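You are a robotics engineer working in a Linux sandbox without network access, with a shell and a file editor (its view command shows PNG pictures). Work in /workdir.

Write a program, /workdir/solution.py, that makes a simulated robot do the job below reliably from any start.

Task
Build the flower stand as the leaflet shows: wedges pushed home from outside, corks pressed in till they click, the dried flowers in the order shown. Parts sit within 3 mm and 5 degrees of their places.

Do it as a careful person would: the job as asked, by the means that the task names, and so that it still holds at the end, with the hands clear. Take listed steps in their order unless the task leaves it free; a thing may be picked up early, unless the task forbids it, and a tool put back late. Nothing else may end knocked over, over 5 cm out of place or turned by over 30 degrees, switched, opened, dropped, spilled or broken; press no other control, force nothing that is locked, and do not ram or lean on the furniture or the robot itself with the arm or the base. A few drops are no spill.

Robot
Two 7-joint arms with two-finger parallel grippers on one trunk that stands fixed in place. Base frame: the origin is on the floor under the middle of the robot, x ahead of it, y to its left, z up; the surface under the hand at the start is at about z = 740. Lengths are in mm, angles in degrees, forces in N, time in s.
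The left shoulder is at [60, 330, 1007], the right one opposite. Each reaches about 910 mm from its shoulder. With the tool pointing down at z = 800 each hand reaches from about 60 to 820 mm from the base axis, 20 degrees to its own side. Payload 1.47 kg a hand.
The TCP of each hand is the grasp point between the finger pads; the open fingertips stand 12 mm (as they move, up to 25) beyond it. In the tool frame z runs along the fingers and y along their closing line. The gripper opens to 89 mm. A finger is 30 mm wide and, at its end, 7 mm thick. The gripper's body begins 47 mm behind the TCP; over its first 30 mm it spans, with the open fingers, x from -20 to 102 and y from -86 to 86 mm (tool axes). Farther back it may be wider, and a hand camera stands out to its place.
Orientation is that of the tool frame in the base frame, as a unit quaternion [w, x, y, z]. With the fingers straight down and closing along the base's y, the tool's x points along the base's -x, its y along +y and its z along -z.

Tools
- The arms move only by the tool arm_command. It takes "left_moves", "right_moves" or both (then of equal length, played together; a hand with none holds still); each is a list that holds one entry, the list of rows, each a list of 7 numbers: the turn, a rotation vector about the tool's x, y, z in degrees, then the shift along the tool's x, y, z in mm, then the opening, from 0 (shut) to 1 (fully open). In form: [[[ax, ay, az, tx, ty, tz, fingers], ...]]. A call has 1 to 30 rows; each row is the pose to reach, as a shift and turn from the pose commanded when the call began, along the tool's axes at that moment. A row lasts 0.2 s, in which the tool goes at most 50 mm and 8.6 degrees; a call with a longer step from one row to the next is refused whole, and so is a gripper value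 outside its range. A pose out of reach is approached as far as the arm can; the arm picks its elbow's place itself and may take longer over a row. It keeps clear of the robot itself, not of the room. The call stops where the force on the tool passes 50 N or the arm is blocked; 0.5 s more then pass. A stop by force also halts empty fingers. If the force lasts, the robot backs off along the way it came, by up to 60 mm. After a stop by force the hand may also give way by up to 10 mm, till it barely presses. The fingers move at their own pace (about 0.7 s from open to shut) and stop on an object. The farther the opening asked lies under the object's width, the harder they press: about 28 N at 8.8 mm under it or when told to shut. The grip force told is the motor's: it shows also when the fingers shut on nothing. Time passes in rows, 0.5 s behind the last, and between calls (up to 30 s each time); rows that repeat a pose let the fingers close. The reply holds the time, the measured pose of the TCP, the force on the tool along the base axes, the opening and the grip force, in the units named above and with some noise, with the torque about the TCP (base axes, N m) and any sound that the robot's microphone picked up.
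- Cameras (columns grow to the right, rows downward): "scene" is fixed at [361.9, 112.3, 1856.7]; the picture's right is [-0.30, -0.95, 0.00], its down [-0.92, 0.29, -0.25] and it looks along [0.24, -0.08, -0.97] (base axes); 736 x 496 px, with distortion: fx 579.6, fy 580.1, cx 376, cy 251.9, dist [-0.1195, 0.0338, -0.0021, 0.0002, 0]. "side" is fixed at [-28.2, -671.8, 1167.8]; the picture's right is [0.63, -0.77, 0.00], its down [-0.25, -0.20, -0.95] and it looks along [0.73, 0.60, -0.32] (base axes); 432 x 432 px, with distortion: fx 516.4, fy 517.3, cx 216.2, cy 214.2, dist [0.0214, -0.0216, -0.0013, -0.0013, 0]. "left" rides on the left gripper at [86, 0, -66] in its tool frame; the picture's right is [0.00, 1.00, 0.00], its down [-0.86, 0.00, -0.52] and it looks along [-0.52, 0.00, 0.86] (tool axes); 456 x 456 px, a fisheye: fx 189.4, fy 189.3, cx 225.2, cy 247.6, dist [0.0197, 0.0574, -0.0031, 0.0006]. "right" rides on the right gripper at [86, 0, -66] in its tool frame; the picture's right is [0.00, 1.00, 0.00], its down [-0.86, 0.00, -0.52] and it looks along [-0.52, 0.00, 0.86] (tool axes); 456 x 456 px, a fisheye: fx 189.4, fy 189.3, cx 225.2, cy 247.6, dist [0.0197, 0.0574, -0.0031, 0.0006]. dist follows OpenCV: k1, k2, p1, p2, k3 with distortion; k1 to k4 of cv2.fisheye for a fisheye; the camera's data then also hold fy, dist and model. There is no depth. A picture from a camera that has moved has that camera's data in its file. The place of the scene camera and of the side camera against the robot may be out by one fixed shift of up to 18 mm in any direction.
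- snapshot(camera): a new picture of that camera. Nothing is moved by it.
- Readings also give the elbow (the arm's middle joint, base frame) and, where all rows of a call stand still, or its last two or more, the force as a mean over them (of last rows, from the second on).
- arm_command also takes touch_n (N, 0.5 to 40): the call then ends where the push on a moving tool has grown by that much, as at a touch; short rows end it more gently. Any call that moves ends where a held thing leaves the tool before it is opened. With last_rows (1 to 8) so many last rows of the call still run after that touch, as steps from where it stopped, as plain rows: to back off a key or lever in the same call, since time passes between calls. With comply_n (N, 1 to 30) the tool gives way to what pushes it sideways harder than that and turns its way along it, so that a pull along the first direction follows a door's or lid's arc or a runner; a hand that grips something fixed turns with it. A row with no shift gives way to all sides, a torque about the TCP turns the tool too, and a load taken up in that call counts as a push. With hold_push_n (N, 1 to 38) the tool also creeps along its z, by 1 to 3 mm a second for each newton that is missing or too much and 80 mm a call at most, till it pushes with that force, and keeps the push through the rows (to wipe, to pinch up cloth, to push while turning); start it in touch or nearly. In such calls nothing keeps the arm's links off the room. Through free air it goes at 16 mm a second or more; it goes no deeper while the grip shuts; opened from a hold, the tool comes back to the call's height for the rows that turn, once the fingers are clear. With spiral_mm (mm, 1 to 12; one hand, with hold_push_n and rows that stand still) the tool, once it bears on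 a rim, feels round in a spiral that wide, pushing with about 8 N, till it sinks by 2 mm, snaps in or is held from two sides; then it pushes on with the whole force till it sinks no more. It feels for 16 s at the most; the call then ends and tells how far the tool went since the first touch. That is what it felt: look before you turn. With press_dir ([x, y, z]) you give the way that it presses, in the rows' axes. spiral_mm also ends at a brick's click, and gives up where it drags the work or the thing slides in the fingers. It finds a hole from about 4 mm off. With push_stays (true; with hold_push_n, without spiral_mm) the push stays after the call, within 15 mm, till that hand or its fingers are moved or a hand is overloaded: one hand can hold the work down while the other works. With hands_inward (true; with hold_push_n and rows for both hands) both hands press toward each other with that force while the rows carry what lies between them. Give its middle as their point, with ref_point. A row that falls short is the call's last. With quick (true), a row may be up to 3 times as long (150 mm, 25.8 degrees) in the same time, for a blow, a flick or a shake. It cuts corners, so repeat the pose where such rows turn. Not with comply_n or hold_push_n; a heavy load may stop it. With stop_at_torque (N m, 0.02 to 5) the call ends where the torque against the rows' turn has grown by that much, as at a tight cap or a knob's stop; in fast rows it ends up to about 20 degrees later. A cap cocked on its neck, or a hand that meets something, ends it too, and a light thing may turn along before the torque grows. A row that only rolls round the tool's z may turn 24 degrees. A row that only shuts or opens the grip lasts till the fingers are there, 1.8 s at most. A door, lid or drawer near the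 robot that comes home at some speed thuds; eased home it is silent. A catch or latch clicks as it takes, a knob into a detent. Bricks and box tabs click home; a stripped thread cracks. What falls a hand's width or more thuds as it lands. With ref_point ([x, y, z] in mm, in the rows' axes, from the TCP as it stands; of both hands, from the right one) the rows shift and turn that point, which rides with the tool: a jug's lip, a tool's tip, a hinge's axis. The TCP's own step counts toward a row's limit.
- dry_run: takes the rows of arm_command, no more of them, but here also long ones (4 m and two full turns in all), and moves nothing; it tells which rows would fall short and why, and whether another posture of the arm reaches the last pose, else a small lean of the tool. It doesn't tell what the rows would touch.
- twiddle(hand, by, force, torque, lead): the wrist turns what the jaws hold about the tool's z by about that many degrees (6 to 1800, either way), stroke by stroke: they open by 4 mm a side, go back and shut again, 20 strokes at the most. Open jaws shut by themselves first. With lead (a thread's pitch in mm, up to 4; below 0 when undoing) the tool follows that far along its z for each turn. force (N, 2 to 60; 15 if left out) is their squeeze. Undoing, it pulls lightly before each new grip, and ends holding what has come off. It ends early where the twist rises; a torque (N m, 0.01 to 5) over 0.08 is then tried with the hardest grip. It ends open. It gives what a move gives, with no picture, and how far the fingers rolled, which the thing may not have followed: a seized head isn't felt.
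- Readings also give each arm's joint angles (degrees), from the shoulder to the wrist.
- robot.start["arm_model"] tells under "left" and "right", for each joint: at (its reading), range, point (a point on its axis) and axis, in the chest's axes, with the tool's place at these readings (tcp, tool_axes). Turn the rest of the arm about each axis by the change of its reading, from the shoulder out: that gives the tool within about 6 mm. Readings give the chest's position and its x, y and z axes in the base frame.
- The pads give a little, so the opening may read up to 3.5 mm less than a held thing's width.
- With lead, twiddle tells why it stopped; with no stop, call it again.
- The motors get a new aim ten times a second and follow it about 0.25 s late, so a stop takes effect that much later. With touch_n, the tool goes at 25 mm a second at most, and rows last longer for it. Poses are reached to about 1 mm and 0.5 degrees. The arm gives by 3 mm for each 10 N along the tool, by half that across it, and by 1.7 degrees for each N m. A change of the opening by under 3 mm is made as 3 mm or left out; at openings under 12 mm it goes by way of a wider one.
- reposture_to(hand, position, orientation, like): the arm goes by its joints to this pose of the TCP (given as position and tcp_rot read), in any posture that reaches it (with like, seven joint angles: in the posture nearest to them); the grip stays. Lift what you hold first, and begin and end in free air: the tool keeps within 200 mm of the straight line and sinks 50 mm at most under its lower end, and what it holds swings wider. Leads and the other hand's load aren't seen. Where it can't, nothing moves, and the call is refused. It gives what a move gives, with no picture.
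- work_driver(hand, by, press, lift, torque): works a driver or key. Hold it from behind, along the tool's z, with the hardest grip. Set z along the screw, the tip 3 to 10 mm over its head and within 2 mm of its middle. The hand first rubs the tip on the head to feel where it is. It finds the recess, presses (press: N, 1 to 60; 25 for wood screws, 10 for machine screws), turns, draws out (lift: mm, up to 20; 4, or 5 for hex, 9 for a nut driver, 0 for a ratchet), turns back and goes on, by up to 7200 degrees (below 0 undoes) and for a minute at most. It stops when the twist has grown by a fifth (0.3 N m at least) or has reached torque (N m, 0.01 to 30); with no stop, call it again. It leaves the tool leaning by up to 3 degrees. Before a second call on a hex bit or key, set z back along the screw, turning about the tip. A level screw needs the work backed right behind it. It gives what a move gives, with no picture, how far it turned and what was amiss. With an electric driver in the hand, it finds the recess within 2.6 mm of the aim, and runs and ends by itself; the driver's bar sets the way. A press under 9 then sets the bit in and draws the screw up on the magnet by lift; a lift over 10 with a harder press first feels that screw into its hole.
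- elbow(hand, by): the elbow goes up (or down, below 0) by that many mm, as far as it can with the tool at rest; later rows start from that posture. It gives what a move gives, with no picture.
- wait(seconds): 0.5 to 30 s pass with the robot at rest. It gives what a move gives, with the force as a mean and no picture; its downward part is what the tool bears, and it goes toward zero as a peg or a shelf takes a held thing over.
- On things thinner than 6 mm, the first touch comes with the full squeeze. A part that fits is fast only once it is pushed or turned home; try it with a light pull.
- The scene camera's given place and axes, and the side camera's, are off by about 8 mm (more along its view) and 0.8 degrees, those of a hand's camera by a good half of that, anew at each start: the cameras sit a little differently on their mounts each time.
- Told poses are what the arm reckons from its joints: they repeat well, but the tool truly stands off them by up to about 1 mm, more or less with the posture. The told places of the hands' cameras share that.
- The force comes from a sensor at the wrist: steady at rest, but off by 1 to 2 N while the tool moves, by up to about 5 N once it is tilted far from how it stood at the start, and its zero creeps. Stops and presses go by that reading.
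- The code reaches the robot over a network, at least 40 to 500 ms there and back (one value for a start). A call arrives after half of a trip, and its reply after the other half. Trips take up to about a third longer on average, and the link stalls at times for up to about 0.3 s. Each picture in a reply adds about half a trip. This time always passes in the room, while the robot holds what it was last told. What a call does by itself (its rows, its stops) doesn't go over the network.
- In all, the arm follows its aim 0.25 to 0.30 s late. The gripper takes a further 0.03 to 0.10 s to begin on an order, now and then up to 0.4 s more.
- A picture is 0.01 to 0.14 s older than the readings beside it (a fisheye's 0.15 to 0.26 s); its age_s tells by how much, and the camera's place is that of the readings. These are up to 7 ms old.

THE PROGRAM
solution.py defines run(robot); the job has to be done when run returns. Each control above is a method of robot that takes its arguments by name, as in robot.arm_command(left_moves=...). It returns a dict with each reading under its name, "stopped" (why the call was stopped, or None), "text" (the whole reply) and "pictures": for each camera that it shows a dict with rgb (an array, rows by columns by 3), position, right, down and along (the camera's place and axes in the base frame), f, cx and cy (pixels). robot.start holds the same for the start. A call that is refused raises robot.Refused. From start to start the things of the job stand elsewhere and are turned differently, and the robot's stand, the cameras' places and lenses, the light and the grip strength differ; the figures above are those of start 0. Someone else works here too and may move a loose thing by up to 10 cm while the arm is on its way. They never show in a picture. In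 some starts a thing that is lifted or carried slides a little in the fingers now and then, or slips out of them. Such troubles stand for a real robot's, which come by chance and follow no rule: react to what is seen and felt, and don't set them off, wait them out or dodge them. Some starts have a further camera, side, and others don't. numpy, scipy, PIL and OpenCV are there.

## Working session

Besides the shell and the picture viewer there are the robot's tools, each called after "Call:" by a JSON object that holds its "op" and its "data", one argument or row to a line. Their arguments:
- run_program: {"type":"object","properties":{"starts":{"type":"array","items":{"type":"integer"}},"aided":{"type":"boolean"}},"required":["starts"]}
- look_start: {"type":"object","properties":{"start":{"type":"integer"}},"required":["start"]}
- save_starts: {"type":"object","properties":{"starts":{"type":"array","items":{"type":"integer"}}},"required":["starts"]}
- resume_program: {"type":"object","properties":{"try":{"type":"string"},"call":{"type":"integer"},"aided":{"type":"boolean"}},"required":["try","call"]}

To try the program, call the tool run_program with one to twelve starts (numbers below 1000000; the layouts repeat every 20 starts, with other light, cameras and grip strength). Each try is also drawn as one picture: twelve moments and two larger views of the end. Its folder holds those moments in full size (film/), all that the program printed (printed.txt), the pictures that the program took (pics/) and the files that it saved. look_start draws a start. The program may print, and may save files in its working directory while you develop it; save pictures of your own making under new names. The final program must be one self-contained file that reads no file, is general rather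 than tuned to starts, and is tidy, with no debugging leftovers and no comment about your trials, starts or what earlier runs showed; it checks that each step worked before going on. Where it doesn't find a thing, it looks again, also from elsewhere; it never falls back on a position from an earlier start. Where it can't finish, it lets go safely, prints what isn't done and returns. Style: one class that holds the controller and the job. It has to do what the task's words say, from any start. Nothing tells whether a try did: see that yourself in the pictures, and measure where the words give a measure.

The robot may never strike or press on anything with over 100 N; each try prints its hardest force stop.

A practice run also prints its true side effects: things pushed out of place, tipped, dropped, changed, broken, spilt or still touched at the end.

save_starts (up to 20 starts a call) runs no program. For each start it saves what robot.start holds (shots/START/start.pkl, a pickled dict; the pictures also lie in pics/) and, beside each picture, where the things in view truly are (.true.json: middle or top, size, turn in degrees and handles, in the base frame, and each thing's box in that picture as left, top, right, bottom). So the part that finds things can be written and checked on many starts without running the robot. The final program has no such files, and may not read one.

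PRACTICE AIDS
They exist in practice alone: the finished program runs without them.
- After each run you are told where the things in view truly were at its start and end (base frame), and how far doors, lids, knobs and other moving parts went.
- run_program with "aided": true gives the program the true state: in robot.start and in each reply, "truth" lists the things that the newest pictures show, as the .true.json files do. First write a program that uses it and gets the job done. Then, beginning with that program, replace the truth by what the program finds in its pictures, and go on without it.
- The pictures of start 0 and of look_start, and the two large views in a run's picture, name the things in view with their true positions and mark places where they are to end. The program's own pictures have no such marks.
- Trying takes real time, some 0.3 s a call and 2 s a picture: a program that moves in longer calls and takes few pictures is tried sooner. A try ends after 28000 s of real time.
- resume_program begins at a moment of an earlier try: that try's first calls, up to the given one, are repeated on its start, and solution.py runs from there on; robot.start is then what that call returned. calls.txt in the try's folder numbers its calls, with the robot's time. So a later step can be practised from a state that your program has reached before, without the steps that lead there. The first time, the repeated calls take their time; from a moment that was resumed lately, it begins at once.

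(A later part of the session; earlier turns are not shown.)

```bash
cd /workdir; cat src/60_job.py
```

```text
    # ------------------------------------------------------------ taking and putting

    def close_on(self, hand, grasp, goal, floor=0.0):
        """Goes from the stand-off to a grasp and shuts the fingers; returns whether they hold that width.

        Fingertips that would end just above the floor of a thin thing feel for it first.
        """
        if self.feel(hand, 3, goal @ shift(z=-40), goal) < 2.5 or self.feel(hand, 4, goal) < 2.5:
            gap = carry(self.tool(hand), oblong(30, grasp.width, fingertip(grasp.width)))[:, 2].min() - floor
            if 0.5 < gap < 4:
                self.go(hand, moved(self.tool(hand), -gap * Z), pace=1, touch_n=2)
            self.grip(hand, 0)
            if grasp.least < self.width(hand) < grasp.width + 3:
                return True
        self.let_go(hand, grasp.opening)
        return False

    def let_go(self, hand, opening):
        self.load, self.openings[hand], tool = None, opening, self.tool(hand)
        self.go(hand, tool, tool, tool @ shift(z=-STAND_OFF), pace=16)

    def pick(self, move):
        thing, hand, grasp = move.thing, move.hand, move.grasp
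        thing.pose, self.openings[hand] = move.pose, grasp.opening
        self.confirm(thing, self.look_from(hand, thing.pose @ grasp.pose @ shift(z=-STAND_OFF)))
        goal, floor = thing.pose @ grasp.pose, self.relief(self.known(thing))[0].ravel()[cells(self.middle(thing))]
        thin = thing.kind in ('wedge', 'sign', *FLOWERS) and abs(thing.pose[2, 2]) < 0.5
        if not self.close_on(hand, grasp, goal, floor * thin):
            thing.misses += 1
            self.lose(thing)
            raise RuntimeError(f'the fingers missed the {thing.kind}')
        taken = grasp.pose @ pose((inverse(goal) @ self.tool(hand))[:3, 3] * (1, 0, 1))
        self.load = Record(thing=thing, hand=hand, grasp=Record(**{**vars(grasp), 'pose': taken}), taken=taken,
                           handicap=0, missed=False)
        thing.home, thing.misses = False, 0
        self.go(hand, moved(self.tool(hand), 45 * Z), pace=12)

    def park(self, move):
        """Puts the load down on the table, to be taken in another way."""
        thing, hand, grasp = self.load.thing, self.load.hand, self.load.grasp
        goal = move.place @ grasp.pose
        self.travel(hand, moved(goal, 25 * Z))
        self.feel(hand, 3, moved(goal, -5 * Z))
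        self.let_go(hand, grasp.opening)
        self.lose(thing)

    def aim(self, move, short, aside=0.0):
        """The tool's pose with the load so far short of its seat."""
        return self.seat_pose(move.thing.kind, move.seat, short) @ shift(y=aside) @ move.symmetry @ self.load.grasp.pose

    def sight_from_beside(self, hand):
        """Holds the load to one side, where there is room, for the camera to see the stand past it and the hand."""
        tool, heights = self.tool(hand), self.relief(self.obstacles())[-1]
        ways = np.array([[tool @ shift(y=side * step) for step in (20, 40, 60)] for side in (-1, 1)])
        costs = self.reach_costs(hand, ways[:, -1], heights)
        costs[[self.headroom(heights, way, self.bulk(hand)).min() < 3 for way in ways]] = np.inf
        if costs.min() < np.inf:
            self.follow(hand, ways[costs.argmin(), -1])
        self.sight([self.look(hand)])
        self.follow(hand, tool)

    def line_up(self, move):
        """Looks and corrects till the load hangs before its seat."""
        hand, start = move.hand, norm(STEPS[move.thing.kind].entry)
        for _ in range(4):
            if 'rail' in move.thing.kind or not self.sight([self.look(hand)]):
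                self.sight_from_beside(hand)
            if apart(self.tool(hand), self.aim(move, start)) < 2.5:
                return
            if apart(self.tool(hand), self.aim(move, start)) > 12:
                raise RuntimeError('the stand or the load has moved')
            self.go(hand, self.aim(move, start))

    def lower_in(self, move, attempt, aside):
        """Lowers the load into its seat; returns whether it went in, or else lifts it off the rim.

        A rail that lands on one post swings in the fingers under a light push, so it is first dipped a little only.
        """
        hand, kind, short = move.hand, move.thing.kind, move.grasp.short
        start, across = norm(STEPS[kind].entry), unit(np.cross(self.tool(hand)[:3, 1], Z))
        aside = aside @ (across, np.cross(Z, across))
        over, dipped, goal = (moved(self.aim(move, height), aside) for height in (start - 7, start - 16, short or -3))
        self.go(hand, over, pace=5)
        unloaded, left, enough = self.force(hand)[2], np.inf, {'tube': 15, 'sign': 7.5 - short}.get(kind, 7.5)
        if 'rail' not in kind or self.feel(hand, 4, dipped) < 2.5 and self.force(hand)[2] < unloaded + 1.3:
            left = self.feel(hand, 3 if kind in FLOWERS else 5, goal)
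            if left > 6 and kind not in FLOWERS:
                left = self.feel(hand, 7, goal)
            if left > enough and attempt % 2 and kind in ('post', 'sign'):
                self.push_down(hand, 7, spiral_mm=3)
                self.go(hand, moved(self.tool(hand), 3.5 * Z))
                left = self.tool(hand)[2, 3] - goal[2, 3]
        self.log('lowered', move.thing.kind, 'left %.1f' % left, aside.round(1))  #DBG
        if left < enough:
            return True
        self.go(hand, moved(self.tool(hand), (over[2, 3] + 7 - self.tool(hand)[2, 3]) * Z), pace=15)
        return False

    def stands_out(self, wedge, seat):
        """How far a wedge is from being home."""
        return (inverse(self.seat_pose('wedge', seat)) @ wedge.pose)[0, 3]

    def slide_in(self, move, attempt, aside):
        """Slides a wedge into its post; returns whether it went in, or else draws it back.

        After a miss its tip first feels for the top of the rail. The stand yields before a wedge that misses, so it
        is the camera that tells.
        """
        hand, way, rise = move.hand, self.seat_pose('wedge', move.seat)[:3, 0], aside[1]
        before, goal = (self.aim(move, short, aside[0]) for short in (28, move.grasp.short))
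        if attempt:
            self.go(hand, moved(self.tool(hand), 5 * Z), moved(before, 5 * Z), pace=5)
            if self.go(hand, moved(before, -8 * Z), pace=1.5, touch_n=2.5) > 1.5:
                rise += (self.tool(hand) - before)[2, 3] + 2
        self.go(hand, moved(before, rise * Z), pace=5)
        self.feel(hand, 5, moved(before, rise * Z - way), moved(goal, rise * Z))
        self.sight([self.look(hand)], *[moved(self.plinth.pose, -pushed * way) for pushed in range(4, 30, 4)])
        out = self.stands_out(move.thing, move.seat)
        self.log('wedge out %.1f rise %.1f' % (out, rise), aside)  #DBG
        if out > 11.5:
            self.go(hand, moved(self.tool(hand), (34 - out) * (way + Z / 16)), pace=10)
        return out <= 11.5

    def seat(self, move):
        """Puts the load in its seat, lets go of it and makes sure that it stays there."""
        thing, hand = move.thing, move.hand
        self.travel(hand, self.aim(move, norm(STEPS[thing.kind].entry)))
        for attempt, aside in enumerate(STEPS[thing.kind].asides):
            self.line_up(move)
            if (self.slide_in if thing.kind == 'wedge' else self.lower_in)(move, attempt, aside):
                break
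            self.load.missed = True
        else:
            self.load.handicap += 30
            raise RuntimeError(f'the {thing.kind} does not go in')
        self.load, thing.seat, opening = None, move.seat, move.grasp.opening
        thing.short = self.stands_out(thing, move.seat) if thing.kind == 'wedge' else 0
        if thing.kind in FLOWERS:
            *steps, opening = np.linspace(12, 2 * thing.shape.corners[:, 0].max() + 5, 4)
            for step in steps:
                self.grip(hand, step)
        self.let_go(hand, opening)
        self.check_seated([thing], [self.look(hand)])

    # ------------------------------------------------------------ the steps

    def drag(self, post):
        """Slides the plinth, by a post that stands in it, to where both hands can work on it."""
        plan = self.plan_drag(post)
        if plan:
            hand, grasp, way = plan
            grip, self.openings[hand] = STEPS['post'].seats[post.seat] @ grasp.pose, grasp.opening
            self.log('drag', hand, way[0][:2, 3].round(), round(heading(way[0][:, 0])), way[-1][:2, 3].round(), round(heading(way[-1][:, 0])))  #DBG
            self.rest(other_hand(hand))
            self.sight([self.look_from(hand, self.plinth.pose @ grip @ shift(z=-STAND_OFF))])
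            if apart(self.plinth.pose, way[0]) > 5:
                raise RuntimeError('the stand has moved')
            if not self.close_on(hand, grasp, self.plinth.pose @ grip):
                self.lose(post)
                raise RuntimeError('the fingers missed the post')
            start = self.tool(hand)
            self.go(hand, *[moved(place @ grip, (start - place @ grip)[2, 3] * Z) for place in way[1:]], pace=25)
            for thing in self.stand():
                thing.pose = self.tool(hand) @ inverse(start) @ thing.pose
            self.let_go(hand, grasp.opening)
            self.check_seated([post], [self.look(hand)])
        post.home = True

    def work_on(self, thing, options, *left_out):
        """Brings a hand over a seated part; returns it with its grasp and the pose at which it does its work."""
        symmetries = thing.shape.symmetries
        hand, grasp, k = self.best_hold(self.seat_pose(thing.kind, thing.seat) @ symmetries, options,
                                        self.relief(self.known(thing, *left_out)))
        self.openings[hand], grip = grasp.opening, symmetries[k] @ grasp.pose
        goal = self.seat_pose(thing.kind, thing.seat) @ grip
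        self.check_seated([thing], [self.look_from(hand, goal @ shift(z=-40))])
        if apart(goal, self.seat_pose(thing.kind, thing.seat) @ grip) > 12:
            raise RuntimeError('the stand has moved')
        return hand, grasp, self.seat_pose(thing.kind, thing.seat) @ grip

    def pinch(self, wedge):
        """Pushes a wedge home, with one finger on its head and the other behind the post.

        That may jolt the other wedge loose, which therefore gets a second push.
        """
        hand, grasp, goal = self.work_on(wedge, PINCHES, self.holder('wedge', wedge.seat))
        if wedge.short > 3 or self.stands_out(wedge, wedge.seat) > 3:
            for other in self.of_kind('wedge'):
                if other.home:
                    other.short, other.home = 2.5, False
        self.log('pinch out %.1f' % self.stands_out(wedge, wedge.seat))  #DBG
        if self.feel(hand, 4, goal @ shift(z=-25), goal) < 2.5:
            self.grip(hand, 0)
            for _ in range(3):
                if self.width(hand) > 31.5:
                    self.grip(hand, self.width(hand) + 6)
                    self.grip(hand, 0)
        width = self.width(hand)
        self.let_go(hand, grasp.opening)
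        self.log('pinched', width)  #DBG
        if width < 27:
            self.lose(wedge)
        if not 27 <= width < 31.5:
            raise RuntimeError('the wedge is not home')
        wedge.short, wedge.home = 0, True
        self.check_seated([wedge], [self.look(hand)])

    def press(self, cork):
        """Presses a cork in, ever harder, till it clicks, and aims against the way in which the push bends the arm."""
        hand, _, goal = self.work_on(cork, PRESSES)
        self.clicked, last = False, 0
        if self.feel(hand, 3, moved(goal, 15 * Z), moved(goal, -4 * Z)) < 8:
            inward = unit((self.shoulder(hand) - goal[:3, 3]) * (1, 1, 0))
            for force in (16, 27, 38):
                if not self.clicked:
                    self.push_down(hand, force, 0.15 * (force - last) * inward)
                    last = force
            if not self.clicked:
                self.go(hand, moved(self.tool(hand), -4 * Z), moved(self.tool(hand), -4 * Z), pace=1)
        self.go(hand, moved(self.tool(hand), 0.5 * last * Z), moved(self.tool(hand), (30 + 0.5 * last) * Z), pace=10)
        self.log('pressed', last, self.clicked)  #DBG
        if not self.clicked:
            raise RuntimeError('the cork did not click')
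        cork.home = True

    def fetch(self, things):
        """Brings one of these parts to a seat, or a stage nearer to it, or out of the way."""
        if any(map(self.doubt, things)):
            return
        for parks in (0, 250):
            move = min((self.plan(thing, parks) for thing in things), key=lambda move: move.cost + 8 * move.pose[2, 2])
            if move.cost < DETOUR + 4:
                break
        if not self.load and (move.cost > 3 * DETOUR or move.thing.misses > 1):
            other = min(map(self.way_out, things), key=lambda move: move.cost)
            move = other if other.cost < np.inf else move
            if self.doubt(move.thing):
                return
        self.log('PLAN', move.thing.kind, move.hand, 'seat', move.seat, 'cost %.1f' % move.cost, 'grasp', [g is move.grasp for g in GRASPS[move.thing.kind] + [move.grasp]].index(True), 'loose' * (move.grasp.least == 2), self.middle(move.thing).round(), 'park %s' % move.place[:3, 3].round() if move.seat is None else '')  #DBG
        if move.cost == np.inf:
            for thing in things:
                thing.clear = False
            raise RuntimeError(f'no way was found to move the {move.thing.kind}')
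        if not self.load:
            self.pick(move)
        (self.park if move.seat is None else self.seat)(move)

    def doubt(self, thing):
        """Has a thing looked at closely, with its like beside it, unless it is upright and not tiny; tells if so."""
        plain = thing.kind != 'wedge' and thing.pose[2, 2] > 0.99 and (thing.level or thing.kind in FLOWERS)
        if self.load or thing.clear or plain:
            return False
        place = self.middle(thing)
        for other in self.known(*self.stand()):
            if other.kind == thing.kind and norm(self.middle(other) - place) < 40:
                self.lose(other)
        return True

    def clutter(self):
        """The loose parts that lie on the plinth or lean on it."""
        to_plinth = inverse(self.plinth.pose)
        return [thing for thing in self.known(*self.stand()) if thing.kind in STEPS
                and (np.abs(carry(to_plinth @ thing.pose, thing.shape.cloud)[:, :2]) < (120, 48)).all(1).any()]

    def open_step(self):
        """The kind of part that the leaflet asks for next, and the seated part of it that isn't yet home."""
        for kind in STEPS:
            loose = [thing for thing in self.of_kind(kind) if thing.seat is not None and not thing.home
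                     and kind in ('post', 'wedge', 'cork')]
            if loose or self.free_seats(kind):
                return kind, (loose or [None])[0]
        return None, None

    def next_step(self):
        """Does what is next to do; returns whether the stand is done."""
        lost = [thing for thing in self.things if thing.pose is None and thing.last is not None]
        kind, loose = self.open_step()
        due = [thing for thing in self.known(*self.stand()) if thing.kind == kind]
        if self.load:
            self.fetch([self.load.thing])
        elif self.plinth.pose is None or any(thing.kind in FLAT_THINGS for thing in lost):
            self.survey()
        elif lost:
            self.inspect(lost[0])
        elif kind and not (loose or due):
            self.survey()
        elif self.clutter():
            self.fetch(self.clutter())
        elif loose:
            {'post': self.drag, 'wedge': self.pinch, 'cork': self.press}[kind](loose)
        elif kind:
            self.fetch(due)
        else:
            hand, tools = self.vantages(HANDS, carry(self.plinth.pose, (0, -15, 90)), 2, (25, 45), (115, 160, 210))
            self.check_seated(self.stand()[1:], [self.look_from(hand, tool) for tool in tools])
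            return True
        return False

    def withdraw(self):
        """Puts down what a hand still holds, and takes both hands clear."""
        for hand in HANDS * 2:
            try:
                if self.load:
                    move = self.plan(self.load.thing, 250)
                    self.park(move) if move.cost < np.inf else self.set_down()
                self.rest(hand)
            except Exception as trouble:
                print('While withdrawing:', trouble)

    def set_down(self):
        hand = self.load.hand
        self.feel(hand, 3, moved(self.tool(hand), (TABLE - self.tool(hand)[2, 3]) * Z))
        self.let_go(hand, self.load.grasp.opening)

    def build(self):
        done, trouble = False, 'too many steps'
        for _ in range(200):
            try:
                done = self.next_step()
            except Exception as setback:
                self.setbacks, trouble = self.setbacks + 1, setback
                self.log('SETBACK', setback, *[] if type(setback) is RuntimeError else ['CRASH', __import__('traceback').format_exc()])  #DBG
                if self.load:
                    self.load.handicap += 10
            if done or self.setbacks > 25:
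                break
        self.setbacks, self.giving_up = 0, True
        self.withdraw()
        if done:
            print('The flower stand is built.')
        else:
            left = [kind for kind in STEPS if self.free_seats(kind) or kind == self.open_step()[0]]
            print(f'Not done: {", ".join(left) or "the last check"} ({trouble}).')
```

```bash
cd /workdir; cat src/00_head.py src/12_kit.py src/17_grasp.py src/25_init.py src/30_arm.py
```

```text
"""Builds the flower stand of the leaflet with a two-armed robot.

Lengths are in mm, angles in degrees and forces in N. A pose is a 4x4 matrix in the base frame.
"""
from functools import lru_cache
from types import SimpleNamespace as Record

import cv2
import numpy as np
from numpy.linalg import inv as inverse
from scipy.spatial import cKDTree
from scipy.spatial.transform import Rotation

HANDS = ('left', 'right')
X, Y, Z = np.eye(3)


# ---------------------------------------------------------------- geometry

def pose(position=(0, 0, 0), axes=np.eye(3)):
    result = np.eye(4)
    result[:3, :3], result[:3, 3] = axes, position
    return result


def shift(x=0.0, y=0.0, z=0.0):
    return pose((x, y, z))


def turn(axis, degrees):
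    return pose(axes=cv2.Rodrigues(np.radians(degrees) * np.asarray(axis, float))[0])


def carry(a, points):
    return np.asarray(points) @ a[:3, :3].T + a[:3, 3]


def carry_all(poses, points):
    return points @ poses[:, :3, :3].transpose(0, 2, 1) + poses[:, None, :3, 3]


def motions(shifts, turns):
    """A stack of poses from rows of shifts and of rotation vectors."""
    result = np.tile(np.eye(4), (len(shifts), 1, 1))
    result[:, :3, :3], result[:, :3, 3] = Rotation.from_rotvec(turns, degrees=True).as_matrix(), shifts
    return result


def about(point, motion):
    return pose(point) @ motion @ pose(-np.asarray(point))


def moved(a, by):
    return pose(a[:3, 3] + by, a[:3, :3])


def dot(a, b):
    return np.einsum('...i,...i->...', a, b)


def norm(v):
    return np.sqrt(dot(v, v))


def unit(v):
    return v / (norm(v)[..., None] + 1e-12)


def apart(a, b):
    return norm(a[:3, 3] - b[:3, 3])


def turn_between(a, b):
    """The rotation vector, in a's axes, that turns pose a into pose b."""
    return Rotation.from_matrix(a[:3, :3].T @ b[:3, :3]).as_rotvec(degrees=True)


def blend(a, b, share):
    return moved(a @ turn(turn_between(a, b), share), share * (b - a)[:3, 3])


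def tip_onto(a, b):
    """The shortest turn that takes direction a to direction b."""
    axis = np.cross(a, b)
    return turn(unit(axis), np.degrees(np.arctan2(norm(axis), a @ b)))


def heading(v):
    return np.degrees(np.arctan2(v[1], v[0]))


def tool_pose(position, yaw, lean=0.0):
    """Fingers down, the camera looking toward yaw; a lean swings the fingers that way."""
    return moved(turn(Z, yaw) @ turn(Y, 180 - lean), position)


def thin_out(poses):
    """As few of the poses after the first as leave each within one row's step of the one before."""
    kept = [poses[0]]
    for place, after in zip(poses[1:], poses[2:]):
        if apart(kept[-1], after) > 43 or norm(turn_between(kept[-1], after)) > 7.7:
            kept.append(place)
    return [*kept[1:], *poses[1:][-1:]]


def other_hand(hand):
    return HANDS[hand == 'left']


# ---------------------------------------------------------------- the kit

TABLE, EDGE_TO_LEAFLET = 740.0, 450.0
POST_X, ROW_Y, TUBE_X = 104.0, 18.0, (-66.0, -22.0, 22.0, 66.0)
TRAY_Y = (-84.0, -28.0, 28.0, 84.0)
ON_FACE = [turn(X, 90), turn(X, -90)]


def rail_shape(colour, slot_width):
    holes = [hole(oblong(16.8, slot_width, 10, x)) for x in (-POST_X, POST_X)]
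    holes += [hole(circle(25.4, 10, x)) for x in TUBE_X]
    return shape(colour, [block(244, 48, 0, 10)], holes=holes, spacing=4, order=2, levels=(0, 16))


def post_shape():
    profile = [(27, 0), (30, 1.5), (30, 16), (42, 16), (42, 36), (30, 36), (30, 71.5), (25, 74), (20, 74),
               (20, 105), (14, 108)]
    slot = np.array([[8, -3.4, 84], [8, 3.4, 84], [8, 3.4, 94.7], [8, -3.4, 94.7]])
    solids = [block(16, 30, 0, 72), block(16, 42, 16, 36), block(16, 20, 72, 106), block(16, 14, 106, 108)]
    return shape('oak', solids, [body(*[oblong(16, *ring) for ring in profile])],
                 [hole(slot, -X), hole(carry(turn(Z, 180), slot), X)], 2.5, [turn(Y, 90), turn(X, 90)], 2)


def wedge_shape():
    rings = [oblong(top, 6, x, -top / 2) for top, x in ((7, -24), (10, 0), (20, 0), (20, 14))]
    solids = [block(14, 6, 0, 20, x=7), block(24, 6, 0, 7, x=-12), block(12, 6, 7, 8.5, x=-6)]
    return shape('walnut', solids, [body(*[carry(turn(Y, 90), ring) for ring in rings])], spacing=1.5,
                 rests=[*ON_FACE, turn(Y, 18), turn(Y, -18), turn(X, 180) @ turn(Y, -28)],
                 levels=(0, 8, 90))


def stem_shape(colour, length, width, head):
    """A dried flower of that length, with a head of that width and height."""
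    angles = np.radians(np.linspace(-80, 80, 9))
    bloom = turned(*zip(width * np.cos(angles), length - head / 2 + head / 2 * np.sin(angles)))
    stalk = turned((3, 0), (3, length - head))
    stalk.facets = stalk.facets[:0]
    solids = [rod(3, 0, length - head), rod(0.55 * width, length - head + 1, length - 1),
              rod(0.9 * width, length - 0.7 * head, length - 0.3 * head)]
    lying = turn(Y, np.degrees(np.arccos((width - 3) / (2 * length - head))))
    model = shape(colour, solids, [bloom, stalk], spacing=4, rests=[lying], order=24)
    model.corners = np.r_[model.corners, circle(3, 0)]
    model.neck, model.radius = length - head, length
    return model


SHAPES = {
    'rail tray': shape('slate', [block(260, 240, 0, 8), *[block(45, 31.5, 8, 24.8, x, -80) for x in (-65, 65)],
                                 *[block(8, 140, 8, 16, x, 42.5) for x in (-44, 44)]], spacing=6, levels=[0]),
    'parts tray': shape('slate', [block(260, 240, 0, 8), block(35, 202, 8, 20, -35), block(41, 208, 8, 39, 35),
                                  block(19, 188, 8, 47, 100), block(20, 71, 8, 13.5, -100),
                                  *[block(20, 52, 8, 13.5, -100, y) for y in (-82, 82)]], spacing=6, levels=[0],
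                        holes=[hole(circle(width, z, x, y))
                               for width, z, x in ((19.5, 20, -35), (25.8, 39, 35)) for y in TRAY_Y]),
    'plinth': shape('oak', [block(244, 100, 0, 22)], spacing=4, levels=[0],
                    holes=[*[hole(oblong(16.3, 30.3, 22, x, ROW_Y)) for x in (-POST_X, POST_X)],
                           hole(oblong(57.6, 5, 22, 0, -38))]),
    'dark rail': rail_shape('walnut', 30.6),
    'pale rail': rail_shape('oak', 20.4),
    'post': post_shape(),
    'wedge': wedge_shape(),
    'tube': shape('glass', [rod(25, 7, 92), rod(18, 1, 7)], spacing=3, rests=[turn(Y, 90), turn(Y, 72)], order=24,
                  bodies=[turned((9, 0), (15.5, 1.2), (20.5, 3.8), (23.8, 7.3), (25, 11.5), (25, 92))]),
    'cork': shape('oak', [rod(28, 0, 11), rod(19, -10, 0)], [turned((17, -10), (21, -6), (21, 0), (28, 0), (28, 11))],
                  [hole(circle(12.3, 11))], 3, [turn(Y, 62), turn(Y, 180)], 24, (0, 8, 10)),
    'lavender': stem_shape('purple', 164, 14.5, 44),
    'billy button': stem_shape('yellow', 143, 23.5, 24),
    'globe amaranth': stem_shape('crimson', 144, 20.5, 25),
    'bunny tail': stem_shape('cream', 156, 19.5, 36),
    'sign': shape('slate', [block(56, 4, 0, 30)], rests=ON_FACE[:1], order=2),
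}
FLAT_THINGS = ('rail tray', 'parts tray', 'plinth')
LARGE_THINGS = ('plinth', 'pale rail', 'dark rail', 'rail tray', 'parts tray')
FLOWERS = ('lavender', 'billy button', 'globe amaranth', 'bunny tail')
KIT = (*LARGE_THINGS, 'post', 'post', *FLOWERS, *['tube'] * 4, *['cork'] * 4, 'wedge', 'wedge', 'sign')

# Poses that are easily taken for each other, and where things lie against others in the kit as it is laid out.
LOOK_ALIKES = {'plinth': [turn(Z, 180)], 'rail': [shift(-44), shift(44)], 'tray': [turn(Z, 90 * k) for k in (1, 2, 3)]}
LAID_OUT = {'dark rail': ('pale rail', [turn(Z, angle) @ shift(0, 85) for angle in (0, 180)]),
            'rail tray': ('dark rail', [turn(Z, angle) @ shift(0, -85, -16) for angle in (0, 180)]),
            'sign': ('parts tray', [shift(-100, 0, 8) @ turn(Z, -90)]),
            **{flower: ('parts tray', [shift(100, y, 8) for y in TRAY_Y]) for flower in FLOWERS}}


# ---------------------------------------------------------------- grasps and seats

def grasps(width, rows, frame=pose(), cost=0.0, plays=(10, 6)):
    """Ways to hold a thing, with the fingers closing along the frame's y and the camera on either side.

    A row holds the tool's tilt toward the frame's x, the x and z of a point on the fingertips' edge, how far the
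    edge's middle lies from that point, and how far short of its seat the thing is let go; None where it can't be
    seated in this grasp. A play is how much wider than the thing the fingers open.
    """
    return [Record(pose=frame @ shift(x, 0, z) @ turn(Y, 180 + tilt) @ shift(aside) @ turn(Z, side)
                   @ shift(z=-fingertip(width)), width=width, least=max(width - 2.5, width / 2),
                   opening=width + play, short=short, cost=cost + 1.5 * (play < plays[0]))
            for tilt, x, z, aside, short in rows for side in (0, 180) for play in plays]


def seen_from_below(options, cost):
    """The grasps, made dearer as far as they put the camera over the thing, from where it sees little of it."""
    return [Record(**{**vars(grasp), 'cost': grasp.cost + cost * max(0, grasp.pose[2, 0]) * (grasp.short is not None)})
            for grasp in options]


def stem_grasps(neck):
    """By the stalk, just under the head; the fingers stop above the cork, and the flower slides the rest."""
    rows = [(90, -10, neck - 2.5, -16, 136.5 - neck), (75, -9, neck - 5, -16, 138 - neck)]
    lying = [(90, -3.5, neck - 3, -16, 137 - neck), (90, -2, 85, 0, None), (90, -2, 50, 0, None)]
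    return grasps(3, rows, plays=[13]) + grasps(3, lying, cost=3, plays=[13])


ACROSS, BACK_ACROSS = turn(Z, -90), turn(Z, 90)
WEDGE_ENDS = [(90, -1.8, 1.5, 16, None), (90, -1.8, 0, 4, None), (90, -1.8, 12, -16, None)]
POST_GRASPS = (grasps(16, [(0, 0, 80, 0, 0), (15, 0, 82, 0, 0), (30, 0, 84, 0, 0)], ACROSS, plays=(14, 6))
               + grasps(20, [(0, 0, 80, 0, 0), (15, 0, 82, 0, 0), (30, 0, 86, 0, 0)], cost=0.5, plays=(14, 6))
               + grasps(20, [(30, -6.5, 88, -16, 0), (45, -6.5, 91, -16, 0), (60, -6.5, 100, -16, 0),
                             (90, -6.5, 108, -16, 0)], cost=1)
               + grasps(30, [(90, -6.5, 54, 0, None), (120, -6.5, 46, 16, None), (135, -6.5, 53, 16, None)], cost=1)
               + grasps(16, [(45, -8, 85, -16, 0), (90, -8, 55, 0, None)], ACROSS, cost=2, plays=[10]))
SIGN_GRASPS = (grasps(56, [(tilt, x, 12.5, 16, 0) for tilt, x in ((20, 10), (30, 4), (45, 2), (60, -3))], ACROSS)
               + grasps(56, [(55, -0.9, 28, -16, 4), (90, -1, 12.5, 16, 0)], ACROSS, cost=5, plays=[8])
               + grasps(56, [(0, 0, 12.5, 0, None), (90, -1, 1.5, 16, None)], ACROSS, plays=[8]))
RAIL_GRASPS = (grasps(48, [(0, 0, -2, 0, 0), (15, 0, 0, 0, 0), (30, 0, 2, 0, 0)], plays=(12, 6))
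               + grasps(48, [(0, 0, 1.5, 0, 0), (15, 0, 5.5, 0, 0)], cost=1, plays=(12, 6))
               + grasps(48, [(0, 26, -2, 0, 0), (0, 26, 1.5, 0, 0)], cost=1, plays=(12, 6)))
GRASPS = {
    'post': seen_from_below(POST_GRASPS, 18),
    'dark rail': RAIL_GRASPS,
    'pale rail': RAIL_GRASPS,
    'wedge': (grasps(6, [(0, -3, 7.5, -16, 7), (-15, 1.5, 4, -16, 7), (15, -3, 11, -16, 7)])
              + grasps(6, [(0, -3, 11, -16, 7), (-15, 1.5, 7, -16, 7), (-30, 6.5, 4, -16, 7), (-30, 6.5, 7, -16, 7),
                           (30, -3, 17.5, -16, 7)], cost=1.5, plays=[10])
              + grasps(6, [(0, 13, 7.5, 16, None), (-18, 0, 8, 0, None), (18, 0, 10, 0, None), (90, -4, 10, 0, None),
                           (150, 7, 13, 0, None)], cost=1, plays=[10])
              + [grasp for frame in (ACROSS, BACK_ACROSS) for grasp in
                 grasps(38, WEDGE_ENDS, shift(-5) @ frame, plays=(8, 5))
                 + grasps(20, [(90, -1.8, z, 0, None) for z in (0, -10, 10)], shift(7, 0, 10) @ frame @ turn(X, 90),
                          cost=1, plays=[8])]),
    'tube': (grasps(25, [(0, 0, 72, 0, 0), (15, 0, 75, 0, 0), (30, 0, 76, 6, 0)])
             + grasps(25, [(30, -10.5, 81, -16, 5), (45, -10.5, 87, -16, 6), (60, -10.5, 92, -16, 6),
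                           (90, -10.5, 99, -16, 3)], cost=1, plays=[7])
             + grasps(25, [(90, -8, 50, 0, None), (120, -10.5, 40, 16, None), (135, -10.5, 46, 16, None)], plays=[8])),
    'cork': (grasps(28, [(0, 0, 1.5, 0, 0), (15, 8, 1.5, 16, 0)])
             + grasps(28, [(0, 0, 4.5, 0, 0), (30, 4.5, 1.5, 16, 0), (30, 8.7, -2, 16, 0), (45, 5, -1.5, 16, 0),
                           (60, -2, 0.5, 16, 0), (180, 0, 9.5, 0, None), (135, 6, 9.5, -16, None),
                           (90, -6, 5, 0, None)], cost=1, plays=[8])),
    **{flower: stem_grasps(SHAPES[flower].neck) for flower in FLOWERS},
    'sign': seen_from_below(SIGN_GRASPS, 4),
}
PINCHES = grasps(30, [(tilt, 0, 14, 0, 0) for tilt in (0, -15, 15, -30, 30)], shift(-1) @ ACROSS, plays=[28])
PRESSES = grasps(0, [(0, 0, 11, 0, 0), (12, 8, 11, 16, 0), (25, 8, 11, 16, 0)], plays=[0])
DRAGS = [grasp for frame, width in ((pose(), 20), (turn(Z, 180), 20), (ACROSS, 16), (BACK_ACROSS, 16))
         for grasp in grasps(width, [(0, 0, 80, 0, 0), (15, 0, 82, 0, 0)], frame, plays=[12])]


def fitting(seats, into, entry, slack, parked, tries):
    """How a kind of part goes on the stand, and on the table.

    That is: its seats in the plinth's frame, the kind of part that takes it, from where it comes to its seat, the
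    shifts and turns that it can make there, the ways in which it may be put down for a new grasp, and by what steps
    it is tried farther aside when it doesn't go in.
    """
    return Record(seats=seats, into=into, entry=np.array(entry, float), slack=slack, parked=parked,
                  asides=tries * np.array([(0, 0), (0, 0), (1, 0), (-1, 0), (0, 1), (0, -1), (2, 0), (-2, 0)]))


STEPS = {
    'post': fitting([shift(x, ROW_Y, 6) for x in (-POST_X, POST_X)], 'plinth', 26 * Z, (0.2, (0.5, 0.5, 0.7)),
                    [pose(), turn(Y, 90)], 0.7),
    'dark rail': fitting([shift(0, ROW_Y, 42)], 'plinth', 82 * Z, (0.4, 0.15), [pose()], 0.65),
    'pale rail': fitting([shift(0, ROW_Y, 80)], 'plinth', 44 * Z, (0.5, 0.15), [pose()], 0.65),
    'wedge': fitting([shift(0, ROW_Y, 90.3) @ turn(Z, angle) @ shift(POST_X + 8) for angle in (0, 180)], 'post',
                     (34, 0, 2.1), ((3, 0.3, 0.5), 1.5), [turn(X, 8), turn(X, -8), pose(), *ON_FACE], 0.7),
    'tube': fitting([shift(x, ROW_Y, 22) for x in TUBE_X], 'pale rail', 78 * Z, (0.3, 0.3), [turn(Y, 90), pose()], 3),
    'cork': fitting([shift(x, ROW_Y, 114) for x in TUBE_X], 'tube', 19 * Z, (0.6, 1.0), [pose(), turn(Y, 90)], 1.5),
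    **{flower: fitting([shift(x, ROW_Y, 25)], 'cork', 112 * Z, ((1.5, 1.5, 1), (2.5, 2.5, 0.1)),
                       SHAPES[flower].rests[1:], 5)
       for flower, x in zip(FLOWERS, TUBE_X)},
    'sign': fitting([shift(0, -38, 12)], 'plinth', 19 * Z, (0.5, (2, 0.2, 0.5)), [pose(), ON_FACE[0]], 0.8),
}
DETOUR = 14.0


class StandBuilder:
    """The controller of both arms, and the job. A RuntimeError stands for a setback from which it goes on."""

    def __init__(self, robot):
        self.robot, self.state, self.random = robot, robot.start, np.random.default_rng(0)
        self.arms = {hand: self.read_arm(hand) for hand in HANDS}
        self.openings = dict.fromkeys(HANDS, WIDEST)
        self.mounts, self.rays, self.whites, self.edge, self.breadth = {}, {}, {}, 0.0, []
        self.things = [Record(kind=kind, shape=SHAPES[kind], pose=None, level=True, clear=False, last=None, was=None,
                              seat=None, short=0, home=False, misses=0) for kind in KIT]
        self.plinth, self.load, self.clicked = self.things[0], None, False
        self.sure, self.surveys, self.setbacks, self.giving_up = 0.4, 0, 0, False

    # ------------------------------------------------------------ kinematics

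    def read_arm(self, hand):
        start = self.robot.start
        model = start['arm_model'][hand]
        chest = pose(start['chest position'], np.array(start['chest axes']).T)
        axes = unit(np.array(model['axis']) @ chest[:3, :3].T)
        return Record(at=np.array(model['at']), range=np.array(model['range']), axes=axes,
                      skew=np.cross(np.eye(3), axes[:, None]), points=carry(chest, model['point']),
                      tool=self.tool(hand))

    def forward(self, hand, joints):
        """Tool axes, TCP, joint axes and joint points for each row of joint angles."""
        arm = self.arms[hand]
        change = np.radians(joints - arm.at)[..., None, None]
        turns = np.eye(3) + np.sin(change) * arm.skew + (1 - np.cos(change)) * (arm.skew @ arm.skew)
        frame, offset = np.tile(np.eye(3), (len(joints), 1, 1)), np.zeros((len(joints), 3))
        axes, points = [], []
        for k in range(7):
            axes.append(frame @ arm.axes[k])
            points.append(frame @ arm.points[k] + offset)
            frame = frame @ turns[:, k]
            offset = points[k] - frame @ arm.points[k]
        return (frame @ arm.tool[:3, :3], frame @ arm.tool[:3, 3] + offset,
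                np.stack(axes, 1), np.stack(points, 1))

    def tool_poses(self, hand, joints):
        poses = np.tile(pose(), (len(joints), 1, 1))
        poses[:, :3, :3], poses[:, :3, 3], _, _ = self.forward(hand, joints)
        return poses

    @staticmethod
    def strain(joints):
        """How awkward postures are, and the slope of that by joint."""
        beyond = joints - np.clip(joints, EASY_JOINTS[0], EASY_JOINTS[1])
        return ((joints ** 2) @ JOINT_WEIGHTS + (beyond ** 2).sum(-1) / 200,
                2 * joints * JOINT_WEIGHTS + beyond / 100)

    def upright_posture(self, hand, poses):
        """A first guess at the joints: elbow up, arm in one plane, the last joint turned to suit."""
        arm = self.arms[hand]
        wrist = poses[:, :3, 3] - 240 * poses[:, :3, 2] - arm.points[0]
        joints = np.tile([0.0, 20, 0, 95, 0, 70, 0], (len(poses), 1))
        joints[:, 0] = heading(wrist.T) * arm.axes[0, 2]
        frame, _, axes, _ = self.forward(hand, joints)
        rest = frame.transpose(0, 2, 1) @ poses[:, :3, :3]
        roll = np.degrees(np.arctan2(rest[:, 1, 0] - rest[:, 0, 1], rest[:, 0, 0] + rest[:, 1, 1]))
        joints[:, 6] = roll * np.sum(axes[:, 6] * frame[:, :, 2], -1)
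        return joints

    def postures(self, hand, poses, like=None):
        """Joint angles for each pose, and their strain: infinite where the pose is out of reach."""
        poses = np.asarray(poses)
        joints = self.upright_posture(hand, poses) if like is None else np.zeros((len(poses), 7)) + like
        for step in range(22):
            frame, tcp, axes, points = self.forward(hand, joints)
            twist = Rotation.from_matrix(poses[:, :3, :3] @ frame.transpose(0, 2, 1)).as_rotvec()
            error = np.concatenate([(poses[:, :3, 3] - tcp) / 300, twist], 1)
            columns = np.concatenate([np.cross(axes, tcp[:, None] - points) / 300, axes], 2)
            rows = columns.transpose(0, 2, 1)
            drift = np.zeros_like(joints)
            if like is None and step < 16:
                drift = np.clip(-self.strain(joints)[1], -0.25, 0.25)
            wanted = error[..., None] - rows @ drift[..., None]
            change = drift + (columns @ np.linalg.solve(rows @ columns + 4e-4 * np.eye(6), wanted))[..., 0]
            change /= np.maximum(1, np.abs(change).max(1, keepdims=True) / 0.45)
            joints = np.clip(joints + np.degrees(change), JOINT_LIMITS[0], JOINT_LIMITS[1])
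            if like is not None and norm(error).max() < 1e-3:
                break
        return joints, np.where(norm(error) < 4e-3, self.strain(joints)[0], np.inf)
```

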